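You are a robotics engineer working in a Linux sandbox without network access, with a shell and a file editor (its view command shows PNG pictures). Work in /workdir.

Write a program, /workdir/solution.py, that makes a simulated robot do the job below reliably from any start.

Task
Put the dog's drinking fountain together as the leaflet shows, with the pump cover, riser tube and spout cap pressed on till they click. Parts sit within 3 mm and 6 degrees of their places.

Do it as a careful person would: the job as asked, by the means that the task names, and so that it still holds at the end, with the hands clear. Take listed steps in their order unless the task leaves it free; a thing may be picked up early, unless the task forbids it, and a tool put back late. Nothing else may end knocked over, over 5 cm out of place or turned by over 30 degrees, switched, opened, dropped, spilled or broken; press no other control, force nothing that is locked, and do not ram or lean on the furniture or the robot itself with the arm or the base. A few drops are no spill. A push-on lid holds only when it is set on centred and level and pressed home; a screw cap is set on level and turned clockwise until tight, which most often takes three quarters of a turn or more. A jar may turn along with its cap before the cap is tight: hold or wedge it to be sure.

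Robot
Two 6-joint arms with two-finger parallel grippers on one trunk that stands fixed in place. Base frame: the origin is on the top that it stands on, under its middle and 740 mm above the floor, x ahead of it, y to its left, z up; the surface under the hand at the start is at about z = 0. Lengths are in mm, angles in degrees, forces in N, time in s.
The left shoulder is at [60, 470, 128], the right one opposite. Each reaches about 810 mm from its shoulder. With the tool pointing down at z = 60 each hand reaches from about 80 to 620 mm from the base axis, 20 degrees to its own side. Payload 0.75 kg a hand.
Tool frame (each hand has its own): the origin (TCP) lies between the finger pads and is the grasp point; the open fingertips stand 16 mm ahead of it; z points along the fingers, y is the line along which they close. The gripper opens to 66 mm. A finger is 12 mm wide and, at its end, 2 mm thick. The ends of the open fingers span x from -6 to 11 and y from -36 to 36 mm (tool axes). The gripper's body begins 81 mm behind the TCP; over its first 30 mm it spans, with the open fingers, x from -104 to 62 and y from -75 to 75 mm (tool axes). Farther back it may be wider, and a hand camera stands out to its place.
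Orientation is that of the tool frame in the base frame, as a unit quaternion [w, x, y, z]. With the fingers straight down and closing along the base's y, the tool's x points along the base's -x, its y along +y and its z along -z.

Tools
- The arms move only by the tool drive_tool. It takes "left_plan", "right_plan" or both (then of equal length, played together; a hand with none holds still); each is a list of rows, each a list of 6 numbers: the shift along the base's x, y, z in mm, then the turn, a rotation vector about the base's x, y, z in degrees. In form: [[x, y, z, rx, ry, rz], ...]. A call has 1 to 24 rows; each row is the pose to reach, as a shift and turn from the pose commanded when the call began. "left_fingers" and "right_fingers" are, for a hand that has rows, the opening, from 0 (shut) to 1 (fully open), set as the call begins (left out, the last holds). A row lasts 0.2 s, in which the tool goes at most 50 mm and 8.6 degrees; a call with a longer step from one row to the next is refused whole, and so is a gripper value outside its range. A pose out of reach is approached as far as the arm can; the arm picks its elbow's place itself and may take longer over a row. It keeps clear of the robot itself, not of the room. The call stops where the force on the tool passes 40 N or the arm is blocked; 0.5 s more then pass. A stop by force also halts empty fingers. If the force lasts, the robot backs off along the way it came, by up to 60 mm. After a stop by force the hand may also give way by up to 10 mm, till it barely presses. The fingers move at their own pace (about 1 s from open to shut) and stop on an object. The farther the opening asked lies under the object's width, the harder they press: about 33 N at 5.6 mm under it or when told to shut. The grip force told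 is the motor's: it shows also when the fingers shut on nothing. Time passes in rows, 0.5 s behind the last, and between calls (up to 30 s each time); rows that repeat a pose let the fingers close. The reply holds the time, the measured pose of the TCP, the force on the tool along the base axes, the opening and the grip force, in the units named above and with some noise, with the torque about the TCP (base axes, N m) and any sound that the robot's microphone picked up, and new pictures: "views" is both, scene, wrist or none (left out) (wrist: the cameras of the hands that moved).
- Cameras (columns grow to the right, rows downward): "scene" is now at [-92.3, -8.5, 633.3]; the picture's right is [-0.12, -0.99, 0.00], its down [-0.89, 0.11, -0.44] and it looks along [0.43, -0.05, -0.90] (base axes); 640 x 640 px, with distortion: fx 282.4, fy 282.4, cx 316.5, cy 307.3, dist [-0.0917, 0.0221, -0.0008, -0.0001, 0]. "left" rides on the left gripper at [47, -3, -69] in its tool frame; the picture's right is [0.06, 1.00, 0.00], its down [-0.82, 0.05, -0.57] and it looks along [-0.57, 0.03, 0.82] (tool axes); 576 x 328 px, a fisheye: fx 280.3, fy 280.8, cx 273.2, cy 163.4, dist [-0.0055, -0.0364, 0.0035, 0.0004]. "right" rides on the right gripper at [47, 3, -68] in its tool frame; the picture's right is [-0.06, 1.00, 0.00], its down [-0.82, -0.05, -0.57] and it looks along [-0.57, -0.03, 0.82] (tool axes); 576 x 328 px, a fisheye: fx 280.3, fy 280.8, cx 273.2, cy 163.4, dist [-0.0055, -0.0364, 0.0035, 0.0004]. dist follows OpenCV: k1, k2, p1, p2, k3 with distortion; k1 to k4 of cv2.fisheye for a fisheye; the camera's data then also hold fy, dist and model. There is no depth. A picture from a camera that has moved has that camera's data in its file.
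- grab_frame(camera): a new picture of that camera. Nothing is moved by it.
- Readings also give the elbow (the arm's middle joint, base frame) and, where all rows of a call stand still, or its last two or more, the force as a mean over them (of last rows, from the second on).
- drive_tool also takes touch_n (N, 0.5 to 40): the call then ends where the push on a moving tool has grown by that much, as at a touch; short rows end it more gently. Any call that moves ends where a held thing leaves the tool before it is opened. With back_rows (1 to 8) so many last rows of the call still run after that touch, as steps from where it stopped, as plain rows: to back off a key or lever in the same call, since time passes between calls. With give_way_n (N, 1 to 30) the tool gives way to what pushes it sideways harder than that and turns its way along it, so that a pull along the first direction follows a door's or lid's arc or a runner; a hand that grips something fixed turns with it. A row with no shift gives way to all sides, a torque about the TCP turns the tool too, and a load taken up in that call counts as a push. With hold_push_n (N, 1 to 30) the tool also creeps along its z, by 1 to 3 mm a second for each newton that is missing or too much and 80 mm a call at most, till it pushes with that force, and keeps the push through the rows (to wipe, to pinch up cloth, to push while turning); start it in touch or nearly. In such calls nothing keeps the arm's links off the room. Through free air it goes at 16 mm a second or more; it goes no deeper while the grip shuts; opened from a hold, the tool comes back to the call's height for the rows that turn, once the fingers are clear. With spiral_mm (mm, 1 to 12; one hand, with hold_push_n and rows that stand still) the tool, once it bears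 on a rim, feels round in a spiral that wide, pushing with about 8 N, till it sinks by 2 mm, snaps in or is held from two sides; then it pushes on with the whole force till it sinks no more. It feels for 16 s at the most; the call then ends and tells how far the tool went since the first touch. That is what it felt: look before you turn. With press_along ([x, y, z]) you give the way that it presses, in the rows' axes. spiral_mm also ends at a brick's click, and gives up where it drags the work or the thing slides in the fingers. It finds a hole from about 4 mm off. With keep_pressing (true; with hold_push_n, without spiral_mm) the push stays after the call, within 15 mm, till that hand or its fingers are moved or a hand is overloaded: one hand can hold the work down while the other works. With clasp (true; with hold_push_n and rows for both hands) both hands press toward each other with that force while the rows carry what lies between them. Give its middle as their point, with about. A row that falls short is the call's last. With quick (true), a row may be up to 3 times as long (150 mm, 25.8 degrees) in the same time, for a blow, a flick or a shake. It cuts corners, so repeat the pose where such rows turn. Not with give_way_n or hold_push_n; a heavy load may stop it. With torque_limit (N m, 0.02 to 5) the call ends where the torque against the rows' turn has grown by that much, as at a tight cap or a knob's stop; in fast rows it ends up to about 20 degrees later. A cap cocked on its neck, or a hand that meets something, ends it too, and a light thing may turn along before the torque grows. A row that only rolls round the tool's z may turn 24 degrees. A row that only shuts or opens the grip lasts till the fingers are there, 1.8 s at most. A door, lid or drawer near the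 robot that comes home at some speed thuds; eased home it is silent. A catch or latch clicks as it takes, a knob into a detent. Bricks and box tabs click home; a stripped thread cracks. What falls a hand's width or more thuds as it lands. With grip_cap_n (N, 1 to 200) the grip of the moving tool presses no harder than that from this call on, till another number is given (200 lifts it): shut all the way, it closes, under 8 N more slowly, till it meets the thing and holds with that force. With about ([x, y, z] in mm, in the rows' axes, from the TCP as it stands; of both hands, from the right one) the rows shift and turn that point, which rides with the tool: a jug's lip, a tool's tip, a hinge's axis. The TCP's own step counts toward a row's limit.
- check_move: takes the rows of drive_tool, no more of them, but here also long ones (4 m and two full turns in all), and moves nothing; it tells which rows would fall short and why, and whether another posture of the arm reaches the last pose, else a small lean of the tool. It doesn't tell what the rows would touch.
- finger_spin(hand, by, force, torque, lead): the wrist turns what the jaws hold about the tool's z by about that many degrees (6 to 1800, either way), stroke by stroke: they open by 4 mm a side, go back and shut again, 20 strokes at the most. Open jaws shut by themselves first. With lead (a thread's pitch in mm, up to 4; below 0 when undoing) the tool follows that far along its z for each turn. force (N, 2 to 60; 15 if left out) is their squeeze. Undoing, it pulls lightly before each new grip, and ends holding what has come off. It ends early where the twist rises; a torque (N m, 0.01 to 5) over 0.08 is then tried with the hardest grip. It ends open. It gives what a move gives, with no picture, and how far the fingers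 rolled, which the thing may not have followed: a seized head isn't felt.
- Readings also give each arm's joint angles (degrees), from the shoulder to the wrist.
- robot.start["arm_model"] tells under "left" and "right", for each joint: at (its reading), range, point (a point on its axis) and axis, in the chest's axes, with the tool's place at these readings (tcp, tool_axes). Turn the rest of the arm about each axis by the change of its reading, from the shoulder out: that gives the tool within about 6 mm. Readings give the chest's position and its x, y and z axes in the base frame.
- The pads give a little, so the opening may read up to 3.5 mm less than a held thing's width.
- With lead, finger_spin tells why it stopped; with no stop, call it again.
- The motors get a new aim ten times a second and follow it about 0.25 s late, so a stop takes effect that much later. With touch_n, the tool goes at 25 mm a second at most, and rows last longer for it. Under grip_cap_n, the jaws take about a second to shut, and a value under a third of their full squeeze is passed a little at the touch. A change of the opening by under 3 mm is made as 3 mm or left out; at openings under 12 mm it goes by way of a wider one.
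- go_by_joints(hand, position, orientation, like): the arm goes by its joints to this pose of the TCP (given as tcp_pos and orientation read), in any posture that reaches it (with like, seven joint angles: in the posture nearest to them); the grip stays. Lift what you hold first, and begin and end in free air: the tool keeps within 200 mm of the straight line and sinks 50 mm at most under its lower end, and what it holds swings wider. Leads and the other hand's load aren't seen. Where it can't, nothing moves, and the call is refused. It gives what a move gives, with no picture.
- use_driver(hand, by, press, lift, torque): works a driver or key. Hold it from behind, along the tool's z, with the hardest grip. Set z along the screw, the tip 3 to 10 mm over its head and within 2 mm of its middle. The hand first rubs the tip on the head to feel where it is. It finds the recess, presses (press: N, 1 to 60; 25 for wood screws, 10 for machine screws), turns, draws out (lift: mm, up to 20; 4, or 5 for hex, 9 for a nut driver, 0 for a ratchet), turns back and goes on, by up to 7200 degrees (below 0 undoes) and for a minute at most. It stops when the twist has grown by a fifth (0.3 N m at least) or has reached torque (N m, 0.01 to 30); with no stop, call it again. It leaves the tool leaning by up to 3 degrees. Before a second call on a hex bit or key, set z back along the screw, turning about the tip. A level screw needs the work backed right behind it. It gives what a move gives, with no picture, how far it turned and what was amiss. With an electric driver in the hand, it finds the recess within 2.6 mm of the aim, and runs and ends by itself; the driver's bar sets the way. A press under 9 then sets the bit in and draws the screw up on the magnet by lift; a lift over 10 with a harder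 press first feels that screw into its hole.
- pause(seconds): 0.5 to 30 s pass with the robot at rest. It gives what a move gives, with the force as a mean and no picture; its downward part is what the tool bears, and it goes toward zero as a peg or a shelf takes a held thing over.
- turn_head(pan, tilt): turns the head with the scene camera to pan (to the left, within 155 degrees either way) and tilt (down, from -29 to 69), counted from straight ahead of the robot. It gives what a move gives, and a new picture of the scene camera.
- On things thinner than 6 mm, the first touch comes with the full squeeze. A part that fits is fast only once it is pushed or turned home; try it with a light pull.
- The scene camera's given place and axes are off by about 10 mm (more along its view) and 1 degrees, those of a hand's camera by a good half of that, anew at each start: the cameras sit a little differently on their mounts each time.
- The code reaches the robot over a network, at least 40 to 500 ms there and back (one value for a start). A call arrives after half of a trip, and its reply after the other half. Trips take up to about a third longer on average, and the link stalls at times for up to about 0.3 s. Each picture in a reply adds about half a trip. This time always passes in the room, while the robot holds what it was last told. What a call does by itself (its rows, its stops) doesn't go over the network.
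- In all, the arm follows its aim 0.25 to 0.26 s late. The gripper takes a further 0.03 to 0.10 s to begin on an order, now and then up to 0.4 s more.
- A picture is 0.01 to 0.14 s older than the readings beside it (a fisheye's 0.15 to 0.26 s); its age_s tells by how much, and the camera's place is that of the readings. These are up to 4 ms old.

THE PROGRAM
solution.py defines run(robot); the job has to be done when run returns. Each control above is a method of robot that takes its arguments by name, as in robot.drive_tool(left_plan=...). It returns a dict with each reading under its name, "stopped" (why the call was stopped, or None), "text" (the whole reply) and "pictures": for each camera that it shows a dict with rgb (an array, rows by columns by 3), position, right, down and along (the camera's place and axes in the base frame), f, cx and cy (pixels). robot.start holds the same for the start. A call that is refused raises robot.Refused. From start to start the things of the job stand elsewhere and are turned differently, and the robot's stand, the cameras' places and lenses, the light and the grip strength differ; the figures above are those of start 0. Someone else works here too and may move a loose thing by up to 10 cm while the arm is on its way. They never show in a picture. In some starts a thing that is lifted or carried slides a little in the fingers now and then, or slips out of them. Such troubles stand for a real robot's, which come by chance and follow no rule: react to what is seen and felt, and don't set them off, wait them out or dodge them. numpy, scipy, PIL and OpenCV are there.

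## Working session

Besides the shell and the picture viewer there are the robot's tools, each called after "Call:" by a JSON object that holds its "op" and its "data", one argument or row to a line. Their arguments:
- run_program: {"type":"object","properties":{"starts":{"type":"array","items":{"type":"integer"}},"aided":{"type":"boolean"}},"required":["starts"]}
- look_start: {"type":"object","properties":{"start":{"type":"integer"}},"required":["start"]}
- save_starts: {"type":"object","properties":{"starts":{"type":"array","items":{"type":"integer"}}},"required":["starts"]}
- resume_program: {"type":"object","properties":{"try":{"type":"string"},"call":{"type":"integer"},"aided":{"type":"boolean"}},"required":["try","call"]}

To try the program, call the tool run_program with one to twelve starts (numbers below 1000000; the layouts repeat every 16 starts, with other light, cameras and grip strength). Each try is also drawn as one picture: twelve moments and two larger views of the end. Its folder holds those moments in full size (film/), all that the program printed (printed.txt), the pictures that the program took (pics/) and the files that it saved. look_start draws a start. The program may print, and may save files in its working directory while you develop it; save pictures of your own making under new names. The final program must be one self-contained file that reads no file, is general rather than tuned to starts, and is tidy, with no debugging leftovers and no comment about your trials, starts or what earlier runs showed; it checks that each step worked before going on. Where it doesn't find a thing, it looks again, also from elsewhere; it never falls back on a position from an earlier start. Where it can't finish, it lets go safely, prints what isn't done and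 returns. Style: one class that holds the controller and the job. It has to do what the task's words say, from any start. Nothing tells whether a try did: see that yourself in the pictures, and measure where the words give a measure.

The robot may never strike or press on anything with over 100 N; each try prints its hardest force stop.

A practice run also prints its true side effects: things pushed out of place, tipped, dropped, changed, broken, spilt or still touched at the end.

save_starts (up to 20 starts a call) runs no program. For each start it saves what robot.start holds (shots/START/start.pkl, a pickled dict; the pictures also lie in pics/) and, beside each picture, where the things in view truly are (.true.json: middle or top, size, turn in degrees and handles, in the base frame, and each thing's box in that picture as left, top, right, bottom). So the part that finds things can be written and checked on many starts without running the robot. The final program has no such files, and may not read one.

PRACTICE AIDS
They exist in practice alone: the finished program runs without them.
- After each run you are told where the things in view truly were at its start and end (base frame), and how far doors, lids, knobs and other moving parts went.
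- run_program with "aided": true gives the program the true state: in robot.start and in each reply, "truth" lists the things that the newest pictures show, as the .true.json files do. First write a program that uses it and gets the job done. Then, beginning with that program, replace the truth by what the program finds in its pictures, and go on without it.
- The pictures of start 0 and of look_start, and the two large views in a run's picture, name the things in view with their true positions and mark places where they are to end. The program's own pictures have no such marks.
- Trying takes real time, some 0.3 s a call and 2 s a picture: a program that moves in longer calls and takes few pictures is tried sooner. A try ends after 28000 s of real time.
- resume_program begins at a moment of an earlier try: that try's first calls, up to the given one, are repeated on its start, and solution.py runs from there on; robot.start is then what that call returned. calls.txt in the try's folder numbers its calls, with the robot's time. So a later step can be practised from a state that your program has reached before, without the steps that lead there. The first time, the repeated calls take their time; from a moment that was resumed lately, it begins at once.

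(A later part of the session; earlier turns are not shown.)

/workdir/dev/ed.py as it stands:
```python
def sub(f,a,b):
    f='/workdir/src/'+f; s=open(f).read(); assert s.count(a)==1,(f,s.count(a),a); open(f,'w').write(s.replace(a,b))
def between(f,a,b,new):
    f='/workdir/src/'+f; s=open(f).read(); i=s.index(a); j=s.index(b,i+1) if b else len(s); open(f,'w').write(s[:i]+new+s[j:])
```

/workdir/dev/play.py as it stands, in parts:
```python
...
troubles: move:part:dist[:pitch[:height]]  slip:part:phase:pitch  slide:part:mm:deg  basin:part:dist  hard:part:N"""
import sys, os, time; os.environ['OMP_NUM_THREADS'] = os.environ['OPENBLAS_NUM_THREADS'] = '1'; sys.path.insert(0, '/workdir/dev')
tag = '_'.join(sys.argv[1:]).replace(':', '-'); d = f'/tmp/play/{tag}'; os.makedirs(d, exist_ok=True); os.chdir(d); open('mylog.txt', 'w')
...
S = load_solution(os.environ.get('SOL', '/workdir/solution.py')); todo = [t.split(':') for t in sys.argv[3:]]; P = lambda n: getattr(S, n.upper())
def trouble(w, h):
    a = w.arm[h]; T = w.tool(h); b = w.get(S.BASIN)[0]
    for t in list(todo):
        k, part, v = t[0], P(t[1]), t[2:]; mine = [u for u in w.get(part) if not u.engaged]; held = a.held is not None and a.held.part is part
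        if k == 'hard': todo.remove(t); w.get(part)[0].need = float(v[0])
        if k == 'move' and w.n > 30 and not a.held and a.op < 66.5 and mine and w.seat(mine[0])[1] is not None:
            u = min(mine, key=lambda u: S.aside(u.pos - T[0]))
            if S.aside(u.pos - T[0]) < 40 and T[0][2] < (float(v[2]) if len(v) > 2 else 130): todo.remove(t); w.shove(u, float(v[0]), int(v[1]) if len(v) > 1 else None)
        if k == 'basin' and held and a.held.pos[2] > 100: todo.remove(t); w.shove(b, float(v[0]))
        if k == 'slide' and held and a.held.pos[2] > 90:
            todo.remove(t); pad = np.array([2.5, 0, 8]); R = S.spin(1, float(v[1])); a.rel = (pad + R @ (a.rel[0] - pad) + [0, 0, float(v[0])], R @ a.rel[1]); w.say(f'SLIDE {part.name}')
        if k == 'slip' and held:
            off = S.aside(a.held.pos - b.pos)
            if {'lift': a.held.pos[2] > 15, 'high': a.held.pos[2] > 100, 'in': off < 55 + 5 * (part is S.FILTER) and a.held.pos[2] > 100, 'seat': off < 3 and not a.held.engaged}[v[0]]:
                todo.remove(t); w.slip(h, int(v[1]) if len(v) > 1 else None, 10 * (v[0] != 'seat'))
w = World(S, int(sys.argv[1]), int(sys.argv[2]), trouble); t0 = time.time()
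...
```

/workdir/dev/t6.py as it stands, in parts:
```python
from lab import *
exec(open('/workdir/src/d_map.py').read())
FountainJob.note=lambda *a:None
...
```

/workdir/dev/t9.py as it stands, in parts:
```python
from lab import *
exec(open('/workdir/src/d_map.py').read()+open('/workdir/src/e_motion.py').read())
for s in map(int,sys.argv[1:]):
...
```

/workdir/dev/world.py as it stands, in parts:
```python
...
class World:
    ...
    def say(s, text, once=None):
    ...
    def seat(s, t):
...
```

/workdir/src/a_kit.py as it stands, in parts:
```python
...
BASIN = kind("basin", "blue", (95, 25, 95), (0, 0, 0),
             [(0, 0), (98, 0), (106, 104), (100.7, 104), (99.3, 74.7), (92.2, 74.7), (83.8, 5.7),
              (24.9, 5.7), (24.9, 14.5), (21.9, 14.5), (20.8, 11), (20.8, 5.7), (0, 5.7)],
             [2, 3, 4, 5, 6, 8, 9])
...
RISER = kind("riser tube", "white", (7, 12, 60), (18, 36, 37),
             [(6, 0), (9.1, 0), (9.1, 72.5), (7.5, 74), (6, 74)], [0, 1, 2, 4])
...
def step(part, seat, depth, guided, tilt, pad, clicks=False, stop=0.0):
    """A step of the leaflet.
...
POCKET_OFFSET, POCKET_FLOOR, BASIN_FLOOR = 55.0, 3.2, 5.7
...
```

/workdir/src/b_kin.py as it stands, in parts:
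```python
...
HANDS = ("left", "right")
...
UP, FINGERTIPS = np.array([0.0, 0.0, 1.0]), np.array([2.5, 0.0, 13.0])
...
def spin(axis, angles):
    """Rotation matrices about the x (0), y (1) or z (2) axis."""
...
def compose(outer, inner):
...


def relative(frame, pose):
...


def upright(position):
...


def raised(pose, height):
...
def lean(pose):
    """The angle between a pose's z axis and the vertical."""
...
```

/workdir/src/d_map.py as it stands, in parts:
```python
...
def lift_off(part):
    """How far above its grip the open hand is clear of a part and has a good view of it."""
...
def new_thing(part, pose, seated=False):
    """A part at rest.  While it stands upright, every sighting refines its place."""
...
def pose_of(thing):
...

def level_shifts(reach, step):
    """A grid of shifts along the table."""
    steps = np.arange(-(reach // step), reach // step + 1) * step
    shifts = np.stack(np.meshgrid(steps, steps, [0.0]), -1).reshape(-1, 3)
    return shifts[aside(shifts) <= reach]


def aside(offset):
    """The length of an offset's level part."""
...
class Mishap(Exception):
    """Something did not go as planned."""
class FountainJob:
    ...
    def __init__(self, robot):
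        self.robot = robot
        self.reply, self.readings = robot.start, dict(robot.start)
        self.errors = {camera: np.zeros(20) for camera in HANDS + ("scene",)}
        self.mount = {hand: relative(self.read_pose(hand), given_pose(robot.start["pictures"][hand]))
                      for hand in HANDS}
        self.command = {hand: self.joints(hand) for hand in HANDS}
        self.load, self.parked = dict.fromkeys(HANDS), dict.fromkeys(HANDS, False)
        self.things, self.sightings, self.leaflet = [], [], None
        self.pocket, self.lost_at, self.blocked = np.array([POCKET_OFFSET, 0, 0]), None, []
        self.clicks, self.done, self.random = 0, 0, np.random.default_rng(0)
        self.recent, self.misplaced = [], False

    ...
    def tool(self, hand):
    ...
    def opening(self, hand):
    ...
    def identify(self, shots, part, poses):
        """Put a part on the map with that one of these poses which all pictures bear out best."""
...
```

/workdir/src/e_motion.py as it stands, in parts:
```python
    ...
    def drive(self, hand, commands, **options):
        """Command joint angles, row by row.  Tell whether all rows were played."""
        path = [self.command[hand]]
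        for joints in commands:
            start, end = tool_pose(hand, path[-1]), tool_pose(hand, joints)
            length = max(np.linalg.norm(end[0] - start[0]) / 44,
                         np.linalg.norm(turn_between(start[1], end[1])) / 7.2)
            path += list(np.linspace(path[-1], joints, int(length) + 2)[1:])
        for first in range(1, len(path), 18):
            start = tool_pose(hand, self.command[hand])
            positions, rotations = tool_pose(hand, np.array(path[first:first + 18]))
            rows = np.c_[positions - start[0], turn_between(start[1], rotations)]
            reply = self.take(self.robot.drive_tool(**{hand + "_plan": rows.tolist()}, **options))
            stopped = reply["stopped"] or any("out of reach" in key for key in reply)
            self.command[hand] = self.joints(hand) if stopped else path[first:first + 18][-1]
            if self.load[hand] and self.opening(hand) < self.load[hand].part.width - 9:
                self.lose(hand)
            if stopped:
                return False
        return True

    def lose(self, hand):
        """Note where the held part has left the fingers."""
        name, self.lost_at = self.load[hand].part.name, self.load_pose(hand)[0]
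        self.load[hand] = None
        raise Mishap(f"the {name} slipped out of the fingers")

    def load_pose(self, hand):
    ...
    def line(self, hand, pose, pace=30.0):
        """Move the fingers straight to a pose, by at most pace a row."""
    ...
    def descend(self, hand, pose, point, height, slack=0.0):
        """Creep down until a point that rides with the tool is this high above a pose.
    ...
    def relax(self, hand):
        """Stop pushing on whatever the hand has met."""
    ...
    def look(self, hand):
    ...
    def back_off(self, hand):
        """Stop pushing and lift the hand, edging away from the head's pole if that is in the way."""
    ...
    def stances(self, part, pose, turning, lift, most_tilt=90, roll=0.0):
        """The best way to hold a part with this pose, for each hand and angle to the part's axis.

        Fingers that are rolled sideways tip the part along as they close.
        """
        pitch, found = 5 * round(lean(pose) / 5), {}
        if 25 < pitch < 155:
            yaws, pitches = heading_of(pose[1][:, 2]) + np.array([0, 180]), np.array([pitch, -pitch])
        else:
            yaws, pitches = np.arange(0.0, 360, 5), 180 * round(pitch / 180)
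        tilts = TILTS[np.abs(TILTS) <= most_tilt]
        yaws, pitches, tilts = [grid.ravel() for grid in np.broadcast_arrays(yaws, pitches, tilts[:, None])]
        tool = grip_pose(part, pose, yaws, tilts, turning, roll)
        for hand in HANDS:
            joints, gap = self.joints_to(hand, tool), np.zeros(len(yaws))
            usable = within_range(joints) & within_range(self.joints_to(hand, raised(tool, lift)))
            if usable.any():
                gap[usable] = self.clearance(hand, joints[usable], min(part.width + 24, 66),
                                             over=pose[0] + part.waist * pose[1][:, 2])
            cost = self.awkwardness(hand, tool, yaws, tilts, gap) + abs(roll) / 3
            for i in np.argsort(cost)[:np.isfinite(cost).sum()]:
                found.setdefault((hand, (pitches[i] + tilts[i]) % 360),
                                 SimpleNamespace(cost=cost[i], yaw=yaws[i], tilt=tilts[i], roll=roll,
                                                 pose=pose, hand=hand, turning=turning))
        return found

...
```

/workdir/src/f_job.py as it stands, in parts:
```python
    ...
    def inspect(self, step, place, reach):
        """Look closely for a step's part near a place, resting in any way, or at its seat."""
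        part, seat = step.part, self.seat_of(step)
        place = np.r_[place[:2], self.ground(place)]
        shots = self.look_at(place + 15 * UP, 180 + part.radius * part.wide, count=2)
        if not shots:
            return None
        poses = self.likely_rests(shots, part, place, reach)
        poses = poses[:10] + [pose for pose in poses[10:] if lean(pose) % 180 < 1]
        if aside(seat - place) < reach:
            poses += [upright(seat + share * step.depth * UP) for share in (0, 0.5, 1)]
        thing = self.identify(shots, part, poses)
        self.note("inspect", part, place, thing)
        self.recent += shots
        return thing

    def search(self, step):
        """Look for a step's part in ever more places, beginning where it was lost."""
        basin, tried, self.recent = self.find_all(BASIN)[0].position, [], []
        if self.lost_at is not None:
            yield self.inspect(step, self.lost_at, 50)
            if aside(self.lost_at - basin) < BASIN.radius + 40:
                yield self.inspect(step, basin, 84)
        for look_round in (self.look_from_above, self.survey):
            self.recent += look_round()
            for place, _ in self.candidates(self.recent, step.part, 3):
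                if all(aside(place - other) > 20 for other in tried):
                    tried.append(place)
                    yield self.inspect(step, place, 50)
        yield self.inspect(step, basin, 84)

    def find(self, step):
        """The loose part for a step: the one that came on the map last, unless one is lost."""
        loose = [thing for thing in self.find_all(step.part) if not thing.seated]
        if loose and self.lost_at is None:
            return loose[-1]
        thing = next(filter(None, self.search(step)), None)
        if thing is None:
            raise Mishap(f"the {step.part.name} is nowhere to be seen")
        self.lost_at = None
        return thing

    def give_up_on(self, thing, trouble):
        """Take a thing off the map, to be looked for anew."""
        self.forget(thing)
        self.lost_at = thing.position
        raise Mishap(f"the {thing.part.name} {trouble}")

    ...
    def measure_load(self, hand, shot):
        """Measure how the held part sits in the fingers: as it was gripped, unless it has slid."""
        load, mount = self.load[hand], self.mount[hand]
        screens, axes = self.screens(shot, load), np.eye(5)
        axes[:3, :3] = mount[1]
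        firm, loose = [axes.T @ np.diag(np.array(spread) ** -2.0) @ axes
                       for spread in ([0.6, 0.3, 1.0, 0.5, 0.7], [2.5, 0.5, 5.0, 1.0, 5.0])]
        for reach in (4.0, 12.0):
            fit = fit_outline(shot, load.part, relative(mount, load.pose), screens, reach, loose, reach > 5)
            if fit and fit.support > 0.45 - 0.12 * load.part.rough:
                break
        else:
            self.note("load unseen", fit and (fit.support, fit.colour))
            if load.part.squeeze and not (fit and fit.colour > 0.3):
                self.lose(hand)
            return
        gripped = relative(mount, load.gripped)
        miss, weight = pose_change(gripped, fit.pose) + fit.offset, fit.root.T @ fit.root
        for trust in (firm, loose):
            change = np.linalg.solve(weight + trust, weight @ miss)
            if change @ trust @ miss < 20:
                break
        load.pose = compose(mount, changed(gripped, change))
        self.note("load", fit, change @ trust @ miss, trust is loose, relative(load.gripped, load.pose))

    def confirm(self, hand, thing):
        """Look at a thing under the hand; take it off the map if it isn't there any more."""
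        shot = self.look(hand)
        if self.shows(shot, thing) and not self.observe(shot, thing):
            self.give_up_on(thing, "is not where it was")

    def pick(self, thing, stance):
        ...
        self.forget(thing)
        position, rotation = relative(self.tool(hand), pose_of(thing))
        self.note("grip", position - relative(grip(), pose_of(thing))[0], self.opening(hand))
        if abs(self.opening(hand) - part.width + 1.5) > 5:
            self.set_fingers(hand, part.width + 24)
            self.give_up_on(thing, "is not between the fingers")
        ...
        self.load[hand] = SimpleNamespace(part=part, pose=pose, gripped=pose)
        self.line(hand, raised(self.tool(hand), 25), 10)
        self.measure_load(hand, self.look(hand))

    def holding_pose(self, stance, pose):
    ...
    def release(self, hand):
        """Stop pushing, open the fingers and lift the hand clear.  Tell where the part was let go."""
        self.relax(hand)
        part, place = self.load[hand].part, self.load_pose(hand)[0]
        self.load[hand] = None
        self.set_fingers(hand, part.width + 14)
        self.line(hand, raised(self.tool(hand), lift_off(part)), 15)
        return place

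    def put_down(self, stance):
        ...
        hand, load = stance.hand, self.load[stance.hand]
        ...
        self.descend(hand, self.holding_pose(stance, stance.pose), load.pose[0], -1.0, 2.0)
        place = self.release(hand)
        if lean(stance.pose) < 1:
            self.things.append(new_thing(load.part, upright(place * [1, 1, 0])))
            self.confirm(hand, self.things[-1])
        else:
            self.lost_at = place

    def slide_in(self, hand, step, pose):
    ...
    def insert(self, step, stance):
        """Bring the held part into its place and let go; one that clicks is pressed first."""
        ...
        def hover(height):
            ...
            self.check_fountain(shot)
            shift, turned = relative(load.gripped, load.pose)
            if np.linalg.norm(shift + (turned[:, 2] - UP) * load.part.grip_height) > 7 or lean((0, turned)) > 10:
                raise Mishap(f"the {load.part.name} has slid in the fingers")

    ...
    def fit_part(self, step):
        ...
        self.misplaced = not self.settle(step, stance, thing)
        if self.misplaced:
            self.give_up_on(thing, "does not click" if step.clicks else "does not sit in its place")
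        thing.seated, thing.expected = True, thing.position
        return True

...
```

```bash
cd /workdir; cat dev/world.py
```

```text
"""A rough offline stand-in for the simulator: ray-cast pictures, quasi-static contact, scripted troubles."""
import sys, os, pickle, glob, numpy as np, cv2, importlib.util
from types import SimpleNamespace as NS
from scipy.spatial.transform import Rotation
def load_solution(path='/workdir/solution.py'):
    spec = importlib.util.spec_from_file_location('sol', path); S = importlib.util.module_from_spec(spec); spec.loader.exec_module(S); return S
TRUE = ('fountain basin', 'fountain pump', 'pump impeller', 'pump cover', 'foam sleeve', 'riser tube', 'filter tray', 'carbon filter', 'steel lid', 'spout cap')
RGB = dict(blue=(70, 120, 185), black=(38, 38, 42), red=(200, 30, 28), grey=(125, 127, 132), yellow=(225, 205, 85), white=(252, 252, 255), green=(45, 135, 75), orange=(235, 115, 25))
def layout(n):
    L = pickle.load(open(glob.glob(f'/workdir/runs/*_start{16 + n % 16}/log.pkl')[0], 'rb')); T = {}
    for t, r in L:
        for x in r.get('truth') or []: T[(x['name'], round(x['centre'][0]), round(x['centre'][1]))] = x
    return L[0][1], list(T.values())
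def rays(lens, shape):
    v, u = np.mgrid[:shape[0], :shape[1]]; x, y = (u - lens['cx']) / lens['f'], (v - lens['cy']) / lens['fy']; k = lens['dist']
    if lens['model'] == 'fisheye':
        r = np.hypot(x, y) + 1e-9; a = r.copy()
        for _ in range(12): a2 = a * a; a = r / (1 + a2 * (k[0] + a2 * (k[1] + a2 * (k[2] + a2 * k[3]))))
        return np.dstack([np.sin(a) * x / r, np.sin(a) * y / r, np.cos(a)])
    p = cv2.undistortPointsIter(np.dstack([x, y]).reshape(-1, 1, 2), np.eye(3), np.array(k), None, None, (1, 30, 0)).reshape(shape[0], shape[1], 2)
    p = np.dstack([p, np.ones(shape[:2])]); return p / np.linalg.norm(p, axis=2, keepdims=True)
class World:
    class Refused(Exception): pass
    def __init__(s, S, n, seed=0, trouble=None):
        s.S, s.rng, s.trouble, s.n, s.t, s.events, s.seen_events = S, np.random.default_rng(seed), trouble, 0, 0.0, [], set()
        st, T = layout(n); s.parts = dict(zip(TRUE, (S.BASIN, S.PUMP, S.IMPELLER, S.COVER, S.FOAM, S.RISER, S.TRAY, S.FILTER, S.LID, S.CAP)))
        s.things = [NS(name=x['name'], part=s.parts[x['name']], pos=np.array([*x['centre'][:2], 0.]), R=S.spin(2, x['yaw']), engaged=False, clicked=False, need=s.rng.uniform(8, 26)) for x in T if x['name'] in s.parts]
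        l = [x for x in T if x['name'] == 'leaflet'][0]; s.leaf = (np.array([*l['centre'][:2], 0]) + S.spin(2, l['yaw'] + 90) @ [-96, 0, 0], S.spin(2, l['yaw'] + 90))
        s.lens = {c: {k: v for k, v in p.items() if k != 'rgb'} for c, p in st['pictures'].items()}; s.rays = {c: rays(s.lens[c], st['pictures'][c]['rgb'].shape) for c in s.lens}
        s.arm = {}
        for h in S.HANDS:
            w, x, y, z = st[h + '_orientation']; pose = np.array(st[h + '_tcp_pos'], float), Rotation.from_quat([x, y, z, w]).as_matrix(); m = S.relative(pose, S.given_pose(s.lens[h]))
            s.arm[h] = NS(q=S.joints_for(h, pose), cmd=pose, op=66., want=66., err=S.ARM_SPREAD * s.rng.normal(0, .5, 20), given=m, held=None, rel=None, F=0.,
                          mount=S.compose(m, (s.rng.normal(0, 1, 3) * [2.5, 2.5, 6], S.turn(s.rng.normal(0, .4, 3)))))
        s.head_err = (s.rng.normal(0, 1, 3) * [5, 5, 10], S.turn(s.rng.normal(0, .6, 3))); s.head = S.given_pose(s.lens['scene']); s.heard = []
        s.wood = (cv2.GaussianBlur(s.rng.normal(0, 1, (1500, 1500)).astype(np.float32), (0, 0), sigmaX=1.5, sigmaY=25) * .35 + 1)
        s.start = s.reply(['left', 'right', 'scene'])
    def get(s, part): return [t for t in s.things if t.part is part]
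    def say(s, text, once=None):
        if once is None or (once, s.n // 6) not in s.seen_events: s.events.append(f'[{s.n}] {text}'); s.S._say('   WORLD', text) if hasattr(s.S, '_say') else print(s.events[-1])
        s.seen_events.add((once, s.n // 6))
    def tool(s, h): return s.S.true_tool_pose(h, s.arm[h].q, s.arm[h].err)
    # ---- pictures
    def render(s, cam, eye):
        S = s.S; D = s.rays[cam] @ eye[1].T; o = eye[0]; shape = D.shape; D = D.reshape(-1, 3)
        t = np.where(D[:, 2] < -1e-3, -o[2] / np.minimum(D[:, 2], -1e-3), 1e5); P = o + t[:, None] * D
        col = np.array([125, 100, 73.]) * s.wood[(P[:, 0] + 500).clip(0, 1499).astype(int), (P[:, 1] + 750).clip(0, 1499).astype(int)][:, None]
        col[(np.abs(P[:, 0] - 340) > 420) | (np.abs(P[:, 1]) > 700)] = (90, 92, 96)
        ol, Dl = (o - s.leaf[0]) @ s.leaf[1], D @ s.leaf[1]; a = np.radians(S.LEAFLET_LEAN); nl = np.array([np.cos(a), 0, -np.sin(a)]); tl = -(ol @ nl) / (Dl @ nl + 1e-9); Pl = ol + tl[:, None] * Dl
        hit = (tl > 0) & (tl < t) & (np.abs(Pl[:, 1]) < 210) & (Pl[:, 2] > 0) & (Pl[:, 2] < 265); t[hit] = tl[hit]; col[hit] = (215, 215, 215)
        L = S.unit(np.array([.4, .3, .85]))
        pole = NS(part=NS(profile=np.array([(0, 0), (50, 0), (50, 55), (28, 55), (28, 500), (0, 500.)]), radius=50, height=500, colour='black'), pos=np.zeros(3), R=np.eye(3))
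        for th in s.things + [pole] * (cam != "scene"):
            part = th.part; c = th.pos + th.R[:, 2] * part.height / 2 - o; rad = np.hypot(part.radius, part.height / 2); along = D @ c
            idx = np.flatnonzero((c @ c - along ** 2 < rad ** 2) & (along > -rad))
            if not len(idx): continue
            p, d = (o - th.pos) @ th.R, D[idx] @ th.R; dz_ = np.where(np.abs(d[:, 2]) < 1e-6, 1e-6, d[:, 2]); best = t[idx].copy(); seg = np.full(len(idx), -1)
            prof = part.profile; delta = np.roll(prof, -1, 0) - prof
            for k, ((r0, z0), (dr, dz)) in enumerate(zip(prof, delta)):
                if r0 == 0 and dr == 0: continue
                t0, t1 = (z0 - p[2]) / dz_, dz / dz_; x0, y0, x1, y1 = p[0] + t0 * d[:, 0], p[1] + t0 * d[:, 1], t1 * d[:, 0], t1 * d[:, 1]
                A, B, C = x1 * x1 + y1 * y1 - dr * dr, x0 * x1 + y0 * y1 - r0 * dr, x0 * x0 + y0 * y0 - r0 * r0; A = np.where(np.abs(A) < 1e-12, 1e-12, A); Q = B * B - A * C; rt = np.sqrt(np.maximum(Q, 0))
                for sh in ((-B + rt) / A, (-B - rt) / A):
                    tt = t0 + sh * t1; ok = (Q > 0) & (sh >= 0) & (sh <= 1) & (tt > 5) & (tt < best); best[ok] = tt[ok]; seg[ok] = k
            m = seg >= 0
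            if not m.any(): continue
            X = p + best[m, None] * d[m]; rr = np.hypot(X[:, 0], X[:, 1]) + 1e-9; nn = S.unit(delta[seg[m]]); N = np.c_[X[:, 0] / rr * nn[:, 1], X[:, 1] / rr * nn[:, 1], -nn[:, 0]] @ th.R.T
            shade = (.62 + .26 * np.maximum(N @ L, 0) + .12 * np.abs((N * D[idx[m]]).sum(1))) * (1 - .08 * ((seg[m] + 2) % 3))
            if part is S.TRAY:
                H = np.vstack([S.POCKET_HOLES + [55, 0, 0], S.POCKET_HOLES - [55, 0, 0]]); pd = np.hypot(np.abs(X[:, 0]) - 55, X[:, 1]); inp = (pd < 28) & (N[:, 2] > .9)
                Xf = X[inp] + d[m][inp] * ((3.2 - X[inp, 2]) / d[m][inp, 2])[:, None]
                shade[inp] *= np.where(np.linalg.norm(Xf[:, None, :2] - H[:, :2], axis=2).min(1) < 2, .3, .9) if inp.any() else 1
                best[np.flatnonzero(m)[inp]] += 7
            t[idx[m]] = best[m]; col[idx[m]] = np.array(RGB[part.colour], float) * shade[:, None]
            if part is S.IMPELLER: col[idx[m][X[:, 2] < 17.9]] = 55 * shade[X[:, 2] < 17.9, None]
        im = col.reshape(shape).clip(0, 255).astype(np.uint8)
        if cam != 'scene':
            a = s.arm[cam]
            for side in (1, -1):
                c = ((S.FINGER + [0, a.op / 2, 0]) * [1, side, 1] - a.mount[0]) @ a.mount[1]; flat = c[:, :2] / np.maximum(c[:, 2:], 5); hull = cv2.convexHull(flat.astype(np.float32))[:, 0]
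                ring = np.vstack([np.linspace(u, v, 24) for u, v in zip(hull, np.roll(hull, -1, 0))])
                cv2.fillPoly(im, [(S.project(s.lens[cam], np.c_[ring, np.ones(len(ring))]) * 16).round().astype(int)], (22, 22, 24), cv2.LINE_AA, 4)
        return (cv2.GaussianBlur(im.astype(np.float32), (0, 0), .8) + s.rng.normal(0, 2, shape)).clip(0, 255).astype(np.uint8)
    def reply(s, cams=(), stopped=None, **extra):
        S = s.S; r = dict(stopped=stopped, text='', time_s=s.t, **extra)
        if s.heard: r['heard'] = ', '.join(s.heard); s.heard = []
        for h, a in s.arm.items():
            p, R = S.tool_pose(h, a.q); x, y, z, w = Rotation.from_matrix(R).as_quat()
            r.update({h + '_tcp_pos': list(p.round(1)), h + '_orientation': [w, x, y, z], h + '_opening': round(a.op, 1), h + '_force': [0, 0, round(a.F + s.rng.uniform(0, 4), 1)]})
        r['pictures'] = {}
        for c in cams:
            given = s.head if c == 'scene' else S.compose(S.tool_pose(c, s.arm[c].q), s.arm[c].given); true = S.compose(s.head, s.head_err) if c == 'scene' else S.compose(s.tool(c), s.arm[c].mount)
            r['pictures'][c] = dict(s.lens[c], position=given[0], right=given[1][:, 0], down=given[1][:, 1], along=given[1][:, 2], rgb=s.render(c, true))
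        r['truth'] = [dict(name=t.name, centre=list(t.pos + t.R[:, 2] * t.part.height / 2), tilt=S.lean((0, t.R)), yaw=0, foot_top_z=[s.lowest(t), 0]) for t in s.things]
        return r
    def lowest(s, t): return t.pos[2] + (t.part.profile @ [-np.hypot(*t.R[:2, 2]), t.R[2, 2]]).min()
    def turn_head(s, pan, tilt):
        s.n += 1; s.t += 1.5; S = s.S; R = S.spin(2, pan) @ S.spin(1, tilt) @ np.array([[0, 0, 1], [-1, 0, 0], [0, -1, 0.]]); s.head = np.array([-82., 0, 642]), R
        return s.reply(['scene'])
    # ---- mechanics
    def seat(s, t):
        S = s.S; b = s.get(S.BASIN)[0].pos; i = [k for k, st in enumerate(S.STEPS) if st.part is t.part][0]; st = S.STEPS[i]
        if not all(any(u.engaged for u in s.get(o.part)) for o in S.STEPS[:i]): return st, None
        if t.part is S.FILTER:
            tray = s.get(S.TRAY)[0]; c = [tray.pos * [1, 1, 0] + k * 55 * tray.R[:, 0] * [1, 1, 0] + st.seat * S.UP for k in (1, -1)]
            c = [p for p in c if not any(u.engaged and u is not t and S.aside(u.pos - p) < 20 for u in s.get(S.FILTER))]
            return st, min(c, key=lambda p: S.aside(p - t.pos))
        return st, b + st.seat * S.UP
    def top_at(s, P, skip):
        S = s.S; top = np.zeros(len(P)); who = np.full(len(P), -1)
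        for i, u in enumerate(s.things):
            if u is skip or S.lean((0, u.R)) % 180 > 5: continue
            r = S.aside(P - u.pos); near = r < u.part.radius
            if near.any():
                a, b = u.part.profile * [1, u.R[2, 2]], np.roll(u.part.profile, -1, 0) * [1, u.R[2, 2]]; sh = (r[near, None] - a[:, 0]) / (b[:, 0] - a[:, 0] + 1e-9)
                z = np.where((sh >= 0) & (sh <= 1), a[:, 1] + sh * (b[:, 1] - a[:, 1]), -1e3).max(1) + u.pos[2]; k = np.flatnonzero(near)[z > top[near]]; top[k] = z[z > top[near]]; who[k] = i
        return top, who
    def rim(s, t):
        S = s.S; ring = S.spin(2, np.arange(0, 360, 20))[:, :, 0]
        return np.vstack([ring * r + z * S.UP for r, z in t.part.profile]) @ t.R.T + t.pos
    def penetration(s, t):
        """How far a thing lies below where it could rest."""
        S = s.S; st, seat = s.seat(t)
        if seat is not None and S.lean((0, t.R)) < 8:
            room = {"foam sleeve": 4, "filter tray": 3, "steel lid": 3, "pump": 2.5, "carbon filter": 2.5}.get(t.part.name, 2.0); off, up = S.aside(t.pos - seat), t.pos[2] - seat[2]
            if up > st.depth + 1: t.engaged = False
            elif off < room: t.engaged = True
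            if t.engaged: return -up + (1.8 if st.clicks and not t.clicked else 0)
            if off < 12: return st.depth - 1 - up
        P = s.rim(t); return (s.top_at(P, t)[0] - P[:, 2]).max()
    def drop(s, t, topple=None):
        S = s.S; pitch = S.lean((0, t.R)); pen = s.penetration(t)
        if t.engaged: t.pos = s.seat(t)[1] + np.r_[s.rng.normal(0, .4, 2), 1.8 if s.seat(t)[0].clicks and not t.clicked else 0]; t.R = S.spin(2, S.heading_of(t.R[:, 0])); return
        if pen < -12: s.say(f'{t.name} falls {-pen:.0f}')
        head = S.heading_of(t.R[:, 2]); place = (t.pos + t.R[:, 2] * t.part.waist) * [1, 1, 0]; pitch = 0 if pitch < 35 else 180 if pitch > 150 else 90
        if topple is not None: pitch, head = topple, s.rng.uniform(0, 360)
        if pitch == 90 and t.part is S.IMPELLER: pitch = 74
        if pitch == 90 and t.part is S.FILTER and topple is None and s.rng.random() < .2: pitch = 180
        yaw = S.heading_of(t.R[:, 0]); t.pos, t.R = S.resting(t.part, place, pitch, head if pitch else yaw); P = s.rim(t); t.pos[2] += (s.top_at(P, t)[0] - P[:, 2]).max()
    def inside(s, t, P, grow=0.):
        Q = (P - t.pos) @ t.R; r = np.hypot(Q[:, 0], Q[:, 1]); k = np.flatnonzero((r < t.part.radius) & (Q[:, 2] > 0) & (Q[:, 2] < t.part.height))
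        return [cv2.pointPolygonTest(t.part.profile.astype(np.float32), (r[i], Q[i, 2]), True) for i in k]
    def contact(s, h):
        S = s.S; a = s.arm[h]; T = s.tool(h); pen, who = -1e3, None
        if a.held: a.held.pos, a.held.R = S.compose(T, a.rel); pen, who = s.penetration(a.held), a.held
        P = np.array([(x, k * (a.op / 2 + y), 16) for x in (-2, 7) for y in (.3, 2.5) for k in (1, -1)]) @ T[1].T + T[0]; top, w = s.top_at(P, a.held); d = top - P[:, 2]; d[d > 14] = -1
        if d.max() > pen: pen, who = d.max(), s.things[w[d.argmax()]] if w[d.argmax()] >= 0 else None
        return pen, who
    def row(s, h, pose):
        S = s.S; a = s.arm[h]; qc = S.joints_for(h, pose); note = None
        if not S.within_range(qc + 0) and not ((qc > S.JOINT_RANGE[0] - [4, 4, 20, 4, 4, 4]) & (qc < S.JOINT_RANGE[1] + 4)).all(): s.say(f'{h} out of reach {qc.round()}'); return 'reach'
        before = s.tool(h)[0]; J = (S.true_tool_pose(h, a.q + .01 * np.eye(6), a.err)[0] - before).T * 100; C = (np.degrees(J) / 1000 / S.STIFFNESS).T
        free = np.clip(a.q, qc - S.PLAY, qc + S.PLAY); fp = lambda q: S.true_tool_pose(h, q, a.err)[0]; who = None
        if a.F > 3:
            f = np.linalg.solve(J @ C, before - fp(free)); f += np.linalg.solve(J @ C, before - fp(free + C @ f))
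        if a.F > 3 and f[2] > 3 and np.hypot(*f[:2]) < .7 * f[2] and s.contact(h)[0] > -.3: a.q = free + C @ f; a.F = f[2] + 2; who = s.contact(h)[1]
        else:
            old, a.F = a.q, 0.; count = int(min(np.linalg.norm(fp(free) - before), 30) / 4) + 1 if s.contact(h)[0] > -30 else 1
            for share in np.arange(1, count + 1) / count:
                q = old + share * (free - old); a.q = q + C[:, 2] * a.F; pen, hit = s.contact(h)
                if pen > 20: s.say(f'COLLISION of held {hit and hit.name} by {pen:.0f}', 'held'); a.q = old; s.contact(h); return 'force'
                a.F = max(0., a.F + pen / (J[2] @ C[:, 2])); a.q = q + C[:, 2] * a.F; who = hit if a.F else None
            s.contact(h); a.F += 4 * (a.F > 0)
        if who and who.engaged and s.seat(who)[0].clicks and not who.clicked and a.F > who.need:
            who.clicked = True; s.heard.append('snap'); who.pos = who.pos - [0, 0, 1.8]; a.q = a.q - np.linalg.pinv(J) @ [0, 0, 1.8]; s.contact(h)
        if a.F > 40: return 'force'
        T = s.tool(h); P = np.vstack([S.body_points(), S.finger_points(a.op)]) @ T[1].T + T[0]
        for t in s.things:
            d = s.inside(t, P) if t is not a.held and np.linalg.norm(t.pos - T[0]) < 330 else []
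            if d and max(d) > 1.5: s.say(f'COLLISION {h} with {t.name} by {max(d):.1f}', t.name)
        if P[:, 2].min() < -2: s.say('COLLISION table', 'table')
        if (S.aside(P) < 29).any(): s.say('COLLISION pole', 'pole')
    def fingers(s, h):
        S = s.S; a = s.arm[h]; T = s.tool(h)
        if a.held:
            if a.want > a.held.part.width: t, a.held = a.held, None; s.drop(t); a.op = a.want
            return
        if a.want < a.op:
            ys = np.arange(-a.op / 2, a.op / 2, 1.)
            for t in sorted(s.things, key=lambda t: -t.pos[2]):
                P = np.array([(2.5, y, z) for y in ys for z in (9, 13)]) @ T[1].T + T[0]; hit = np.array([bool(d) and d[0] > -1 for d in (s.inside(t, p[None]) for p in P)]) if np.linalg.norm(t.pos - T[0]) < 90 else np.zeros(1, bool)
                if hit.any() and t.part is not S.BASIN and a.want < (w := np.ptp(np.repeat(ys, 2)[hit]) + 1):
                    a.held = t; rel = S.relative(T, (t.pos, t.R)); axis = S.unit(rel[1][:, 2] * [1, 0, 1]); mid = rel[0] + rel[1][:, 2] * t.part.waist
                    R = S.turn(S.unit(np.cross(rel[1][:, 2], axis)) * S.angle_between(rel[1][:, 2], axis)) @ rel[1]; a.rel = (mid * [1, 0, 1] - R[:, 2] * t.part.waist, R)
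                    a.op = max(a.want, t.part.width - 1.3) if t.part is not S.FOAM else a.want
                    if abs(w - t.part.width) > 6: a.op = w; s.say(f'odd grip on {t.name} {w:.0f}')
                    return
        a.op = a.want
    def slip(s, h, topple=None, scatter=0):
        a = s.arm[h]; t, a.held = a.held, None; t.pos = t.pos + np.r_[s.rng.normal(0, scatter, 2), 0]; s.drop(t, topple); a.op = a.want; s.say(f'SLIP {t.name} -> {t.pos.round()} lean {s.S.lean((0, t.R)):.0f}')
    def shove(s, t, dist, topple=None):
        S = s.S
        for _ in range(500):
            d = S.spin(2, s.rng.uniform(0, 360))[:, 0] * dist; p = t.pos + d; mates = [u for u in s.things if t.part is S.BASIN and u.engaged]
            if S.aside(p) > 70 + t.part.radius and 60 < p[0] and ((p - s.leaf[0]) @ s.leaf[1])[0] < -t.part.radius - 5 and all(S.aside(p - u.pos) > u.part.radius + t.part.radius + 8 for u in s.things if u is not t and all(u is not m for m in mates) and u.pos[2] < 50):
                for u in mates + [t]: u.pos = u.pos + d
                if topple: s.drop(t, topple)
                s.say(f'SHOVE {t.name} by {d.round()} lean {S.lean((0, t.R)):.0f}'); return
            dist *= .995
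    def drive_tool(s, views=None, **k):
        S = s.S; s.n += 1; s.t += .8; stop, extra = None, {}; hands = [h for h in S.HANDS if h + '_plan' in k]
        if s.n > 4000: raise SystemExit('too many calls')
        for h in hands:
            a = s.arm[h]; rows = np.array(k[h + '_plan']); steps = np.diff(np.vstack([np.zeros(6), rows]), axis=0); Rs = np.concatenate([np.eye(3)[None], S.turn(rows[:, 3:])])
            if len(rows) > 24 or not np.isfinite(rows).all() or np.linalg.norm(steps[:, :3], axis=1).max() > 50 or np.linalg.norm(S.turn_between(Rs[:-1].copy()[0], Rs[1:]), axis=1)[0] > 8.6 or not 0 <= k.get(h + '_fingers', 0) <= 1: s.say('REFUSED'); raise s.Refused('bad rows')
            if h + '_fingers' in k: a.want = 66 * k[h + '_fingers']; s.fingers(h)
            start = a.cmd
            for r in rows:
                s.t += .2; a.cmd = start[0] + r[:3], S.turn(r[3:]) @ start[1]; why = s.row(h, a.cmd)
                if s.trouble: s.trouble(s, h)
                if why:
                    a.cmd = S.tool_pose(h, a.q); a.F = 0
                    if why == 'reach': extra['out of reach'] = True
                    else: stop = why
                    break
        return s.reply(hands if views == 'wrist' else (), stop, **extra)
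    def verdict(s):
        S = s.S; bad = []
        for t in s.things:
            if t.part is not S.BASIN and not (t.engaged and (t.clicked or not s.seat(t)[0].clicks) and all(a.held is not t for a in s.arm.values())): bad.append(t.name)
        return bad
```

```bash
cd /workdir; cp -r src /tmp/src_015; cat > /tmp/e.py <<'EOF'
import sys; sys.path.insert(0,'/workdir/dev')
from ed import *
sub('d_map.py',"self.pocket, self.lost_at, self.blocked = np.array([POCKET_OFFSET, 0, 0]), None, []","self.pocket, self.lost, self.blocked = np.array([POCKET_OFFSET, 0, 0]), None, []")
sub('d_map.py',"self.recent, self.misplaced = [], False","self.recent, self.misplaced, self.riser_fell = [], False, False")
sub('d_map.py','''def level_shifts(''','''def reversed_pose(part, pose):
    """A part's pose with its two ends swapped."""
    return compose(pose, (part.height * UP, spin(1, 180)))


def level_shifts(''')
sub('e_motion.py',"if self.load[hand] and self.opening(hand) < self.load[hand].part.width - 9:","if self.load[hand] and self.opening(hand) < 4:")
sub('e_motion.py',"name, self.lost_at = self.load[hand].part.name, self.load_pose(hand)[0]","name, self.lost = self.load[hand].part.name, self.load_pose(hand)")
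sub('f_job.py','''        thing = self.identify(shots, part, poses)
''','''        thing = self.identify(shots, part, poses)
        if thing and part is RISER:
            # Its ends look alike, so it is taken to point the way it did before.
            self.riser_fell |= 25 < lean(pose_of(thing)) < 155
            if thing.rotation[:, 2] @ (UP if self.lost is None else self.lost[1][:, 2]) < 0:
                thing.position, thing.rotation = reversed_pose(part, pose_of(thing))
''')
sub('f_job.py','''        if self.lost_at is not None:
            yield self.inspect(step, self.lost_at, 50)
            if aside(self.lost_at - basin) < BASIN.radius + 40:''','''        if self.lost is not None:
            yield self.inspect(step, self.lost[0], 50)
            if aside(self.lost[0] - basin) < BASIN.radius + 40:''')
sub('f_job.py',"if loose and self.lost_at is None:","if loose and self.lost is None:")
sub('f_job.py',"        self.lost_at = None\n","        self.lost = None\n")
sub('f_job.py',"self.lost_at = thing.position","self.lost = pose_of(thing)")
sub('f_job.py',"for reach in (4.0, 12.0):","for reach in (4.0, 12.0, 24.0):")
sub('f_job.py','''    def confirm(self, hand, thing):''','''    def has_slid(self, hand):
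        """Whether the held part has slid too far in the fingers to be carried on like that."""
        load = self.load[hand]
        shift, turned = relative(load.gripped, load.pose)
        return (np.linalg.norm(shift + (turned[:, 2] - UP) * load.part.grip_height) > 7
                or self.opening(hand) < load.part.width - 6)

    def confirm(self, hand, thing):''')
sub('f_job.py','''        self.line(hand, raised(self.tool(hand), 25), 10)
        self.measure_load(hand, self.look(hand))
''','''        low = self.tool(hand)
        self.line(hand, raised(low, 25), 10)
        self.measure_load(hand, self.look(hand))
        if self.has_slid(hand):
            sunk = thing.position[2] - compose(low, self.load[hand].pose)[0][2]
            self.descend(hand, raised(low, sunk), FINGERTIPS, -1.0, 2.0)
            self.lost = self.release(hand)
            raise Mishap(f"the {part.name} has slid in the fingers")
''')
sub('f_job.py','''        """Stop pushing, open the fingers and lift the hand clear.  Tell where the part was let go."""
        self.relax(hand)
        part, place = self.load[hand].part, self.load_pose(hand)[0]''','''        """Stop pushing, open the fingers and lift the hand clear.  Tell in what pose the part was let go."""
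        self.relax(hand)
        part, pose = self.load[hand].part, self.load_pose(hand)''')
sub('f_job.py','''lift_off(part)), 15)
        return place''','''lift_off(part)), 15)
        return pose''')
sub('f_job.py','''        place = self.release(hand)
        if lean(stance.pose) < 1:
            self.things.append(new_thing(load.part, upright(place * [1, 1, 0])))
            self.confirm(hand, self.things[-1])
        else:
            self.lost_at = place
''','''        pose = self.release(hand)
        if lean(stance.pose) < 1:
            self.things.append(new_thing(load.part, upright(pose[0] * [1, 1, 0])))
            self.confirm(hand, self.things[-1])
        else:
            self.lost = pose
''')
sub('f_job.py','''            shift, turned = relative(load.gripped, load.pose)
            if np.linalg.norm(shift + (turned[:, 2] - UP) * load.part.grip_height) > 7 or lean((0, turned)) > 10:
''','''            if self.has_slid(hand) or lean(relative(load.gripped, load.pose)) > 10:
''')
sub('f_job.py','''        if self.misplaced:
            self.give_up_on''','''        if self.misplaced:
            if step.part is RISER and self.riser_fell:
                thing.position, thing.rotation = reversed_pose(RISER, pose_of(thing))
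            self.give_up_on''')
sub('f_job.py','''        for hand in HANDS:
            if not self.parked[hand]:
                self.back_off(hand)''','''        for hand in HANDS:
            if self.load[hand]:
                self.measure_load(hand, self.look(hand))
            if not self.parked[hand]:
                self.back_off(hand)''')
EOF
python3 /tmp/e.py; grep -n "lost_at" src/*.py; dev/build.sh
cat > /tmp/e2.py <<'EOF'
f='/workdir/dev/world.py'; s=open(f).read()
# a riser that stands on its head goes on, but never clicks
s=s.replace('''        S = s.S; st, seat = s.seat(t)
        if seat is not None and S.lean((0, t.R)) < 8:''','''        S = s.S; st, seat = s.seat(t)
        if t.part is S.RISER and t.R[2, 2] < -.9:
            t.pos, t.R = S.reversed_pose(t.part, (t.pos, t.R)); t.wrong = not getattr(t, 'wrong', False)
            for a in s.arm.values():
                if a.held is t: a.rel = S.reversed_pose(t.part, a.rel)
        if seat is not None and S.lean((0, t.R)) < 8:''')
s=s.replace("and not who.clicked and a.F > who.need:","and not who.clicked and a.F > who.need and not getattr(who, 'wrong', False):")
open(f,'w').write(s)
f='/workdir/dev/play.py'; s=open(f).read()
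s=s.replace("        if k == 'hard':","        if k == 'neck' and held and a.held.pos[2] > float(v[2]):\n            todo.remove(t); a.rel = (a.rel[0] - a.rel[1][:, 2] * float(v[0]), a.rel[1]); a.op = float(v[1]); w.say(f'NECK {part.name}')\n        if k == 'hard':")
open(f,'w').write(s)
EOF
python3 /tmp/e2.py
cat > /tmp/l1 <<'EOF'
1 1 neck:pump:17:31:18 neck:cover:16:11:100
2 2 move:riser:60:90
3 3 move:riser:60:90
4 4 slip:riser:lift:90 slip:foam:high
6 5 move:riser:60:180
7 6 neck:cover:20:11:22 slip:tray:lift
EOF
time xargs -P2 -L1 python3 dev/play.py < /tmp/l1
```

```text
1955 solution.py
1_1_neck-pump-17-31-18_neck-cover-16-11-100: calls 721 wall 71 unfitted [] unused []
  [45] NECK pump | [203] right out of reach [ 44.  34.  32.  18. 126.  46.] | [305] NECK pump cover
  Trouble with the pump: the pump has slid in the fingers. | Trouble with the pump: the pump is not where it was. | Trouble with the impeller: the right hand was stopped on its way. | Trouble with the pump cover: the pump cover has slid in the fingers. | The fountain is put together.
2_2_move-riser-60-90: calls 497 wall 118 unfitted ['filter tray', 'carbon filter', 'carbon filter', 'steel lid', 'riser tube', 'spout cap'] unused []
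  [329] SHOVE riser tube by [-46.  39.   0.] lean 90
   tube: the riser tube cannot be reached. | Trouble with the riser tube: the riser tube cannot be reached. | Trouble with the riser tube: the riser tube cannot be reached. | Trouble with the riser tube: the riser tube cannot be reached. | Trouble with the riser tube: the riser tube cannot be reached. | Trouble with the riser tube: the riser tube cannot be reached. | Trouble with the riser tube: the riser tube cannot be reached. | Trouble with the riser tube: the riser tube cannot be reached. | Trouble with the riser tube: the riser tube cannot be reached. | Giving up: the riser tube could not be fitted. | Not fitted: riser tube, filter tray, carbon filter, carbon filter, steel lid, spout cap.
3_3_move-riser-60-90: calls 894 wall 82 unfitted [] unused []
  [334] SHOVE riser tube by [ 25. -54.   0.] lean 90 | [568] right out of reach [  29.   -2.  143. -105.   17.  120.]
  Trouble with the riser tube: the riser tube is not where it was. | Trouble with the riser tube: the riser tube does not click. | Trouble with the riser tube: the right hand was stopped on its way. | The fountain is put together.
4_4_slip-riser-lift-90_slip-foam-high: calls 1030 wall 115 unfitted [] unused []
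  [264] foam sleeve falls 109 | [264] SLIP foam sleeve -> [425. 114.   0.] lean 0 | [393] riser tube falls 17 | [393] SLIP riser tube -> [ 296. -285.    9.] lean 90 | [475] right out of reach [  16.   12.  129. -104.   28.  127.] | [695] right out of reach [  14.   11.  129. -105.   27.  129.]
  Trouble with the foam sleeve: the foam sleeve slipped out of the fingers. | Trouble with the riser tube: the riser tube slipped out of the fingers. | Trouble with the riser tube: the right hand was stopped on its way. | Trouble with the riser tube: the riser tube does not click. | Trouble with the riser tube: the right hand was stopped on its way. | The fountain is put together.
6_5_move-riser-60-180: calls 1704 wall 105 unfitted ['filter tray', 'carbon filter', 'carbon filter', 'steel lid', 'riser tube', 'spout cap'] unused []
  [326] SHOVE riser tube by [ 47. -37.   0.] lean 180
  k. | Trouble with the riser tube: the riser tube does not click. | Trouble with the riser tube: the riser tube does not click. | Trouble with the riser tube: the riser tube does not click. | Trouble with the riser tube: the riser tube does not click. | Trouble with the riser tube: the riser tube does not click. | Trouble with the riser tube: the riser tube does not click. | Trouble with the riser tube: the riser tube does not click. | Trouble with the riser tube: the riser tube does not click. | Trouble with the riser tube: the riser tube does not click. | Giving up: the riser tube could not be fitted. | Not fitted: riser tube, filter tray, carbon filter, carbon filter, steel lid, spout cap.
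7_6_neck-cover-20-11-22_slip-tray-lift: calls 660 wall 67 unfitted [] unused []
  [230] NECK pump cover | [394] filter tray falls 15 | [394] SLIP filter tray -> [335. 215.   0.] lean 0
  Trouble with the impeller: the impeller has slid in the fingers. | Trouble with the filter tray: the filter tray slipped out of the fingers. | The fountain is put together.
real	5m4.472s
user	9m11.905s
sys	0m3.533s
```

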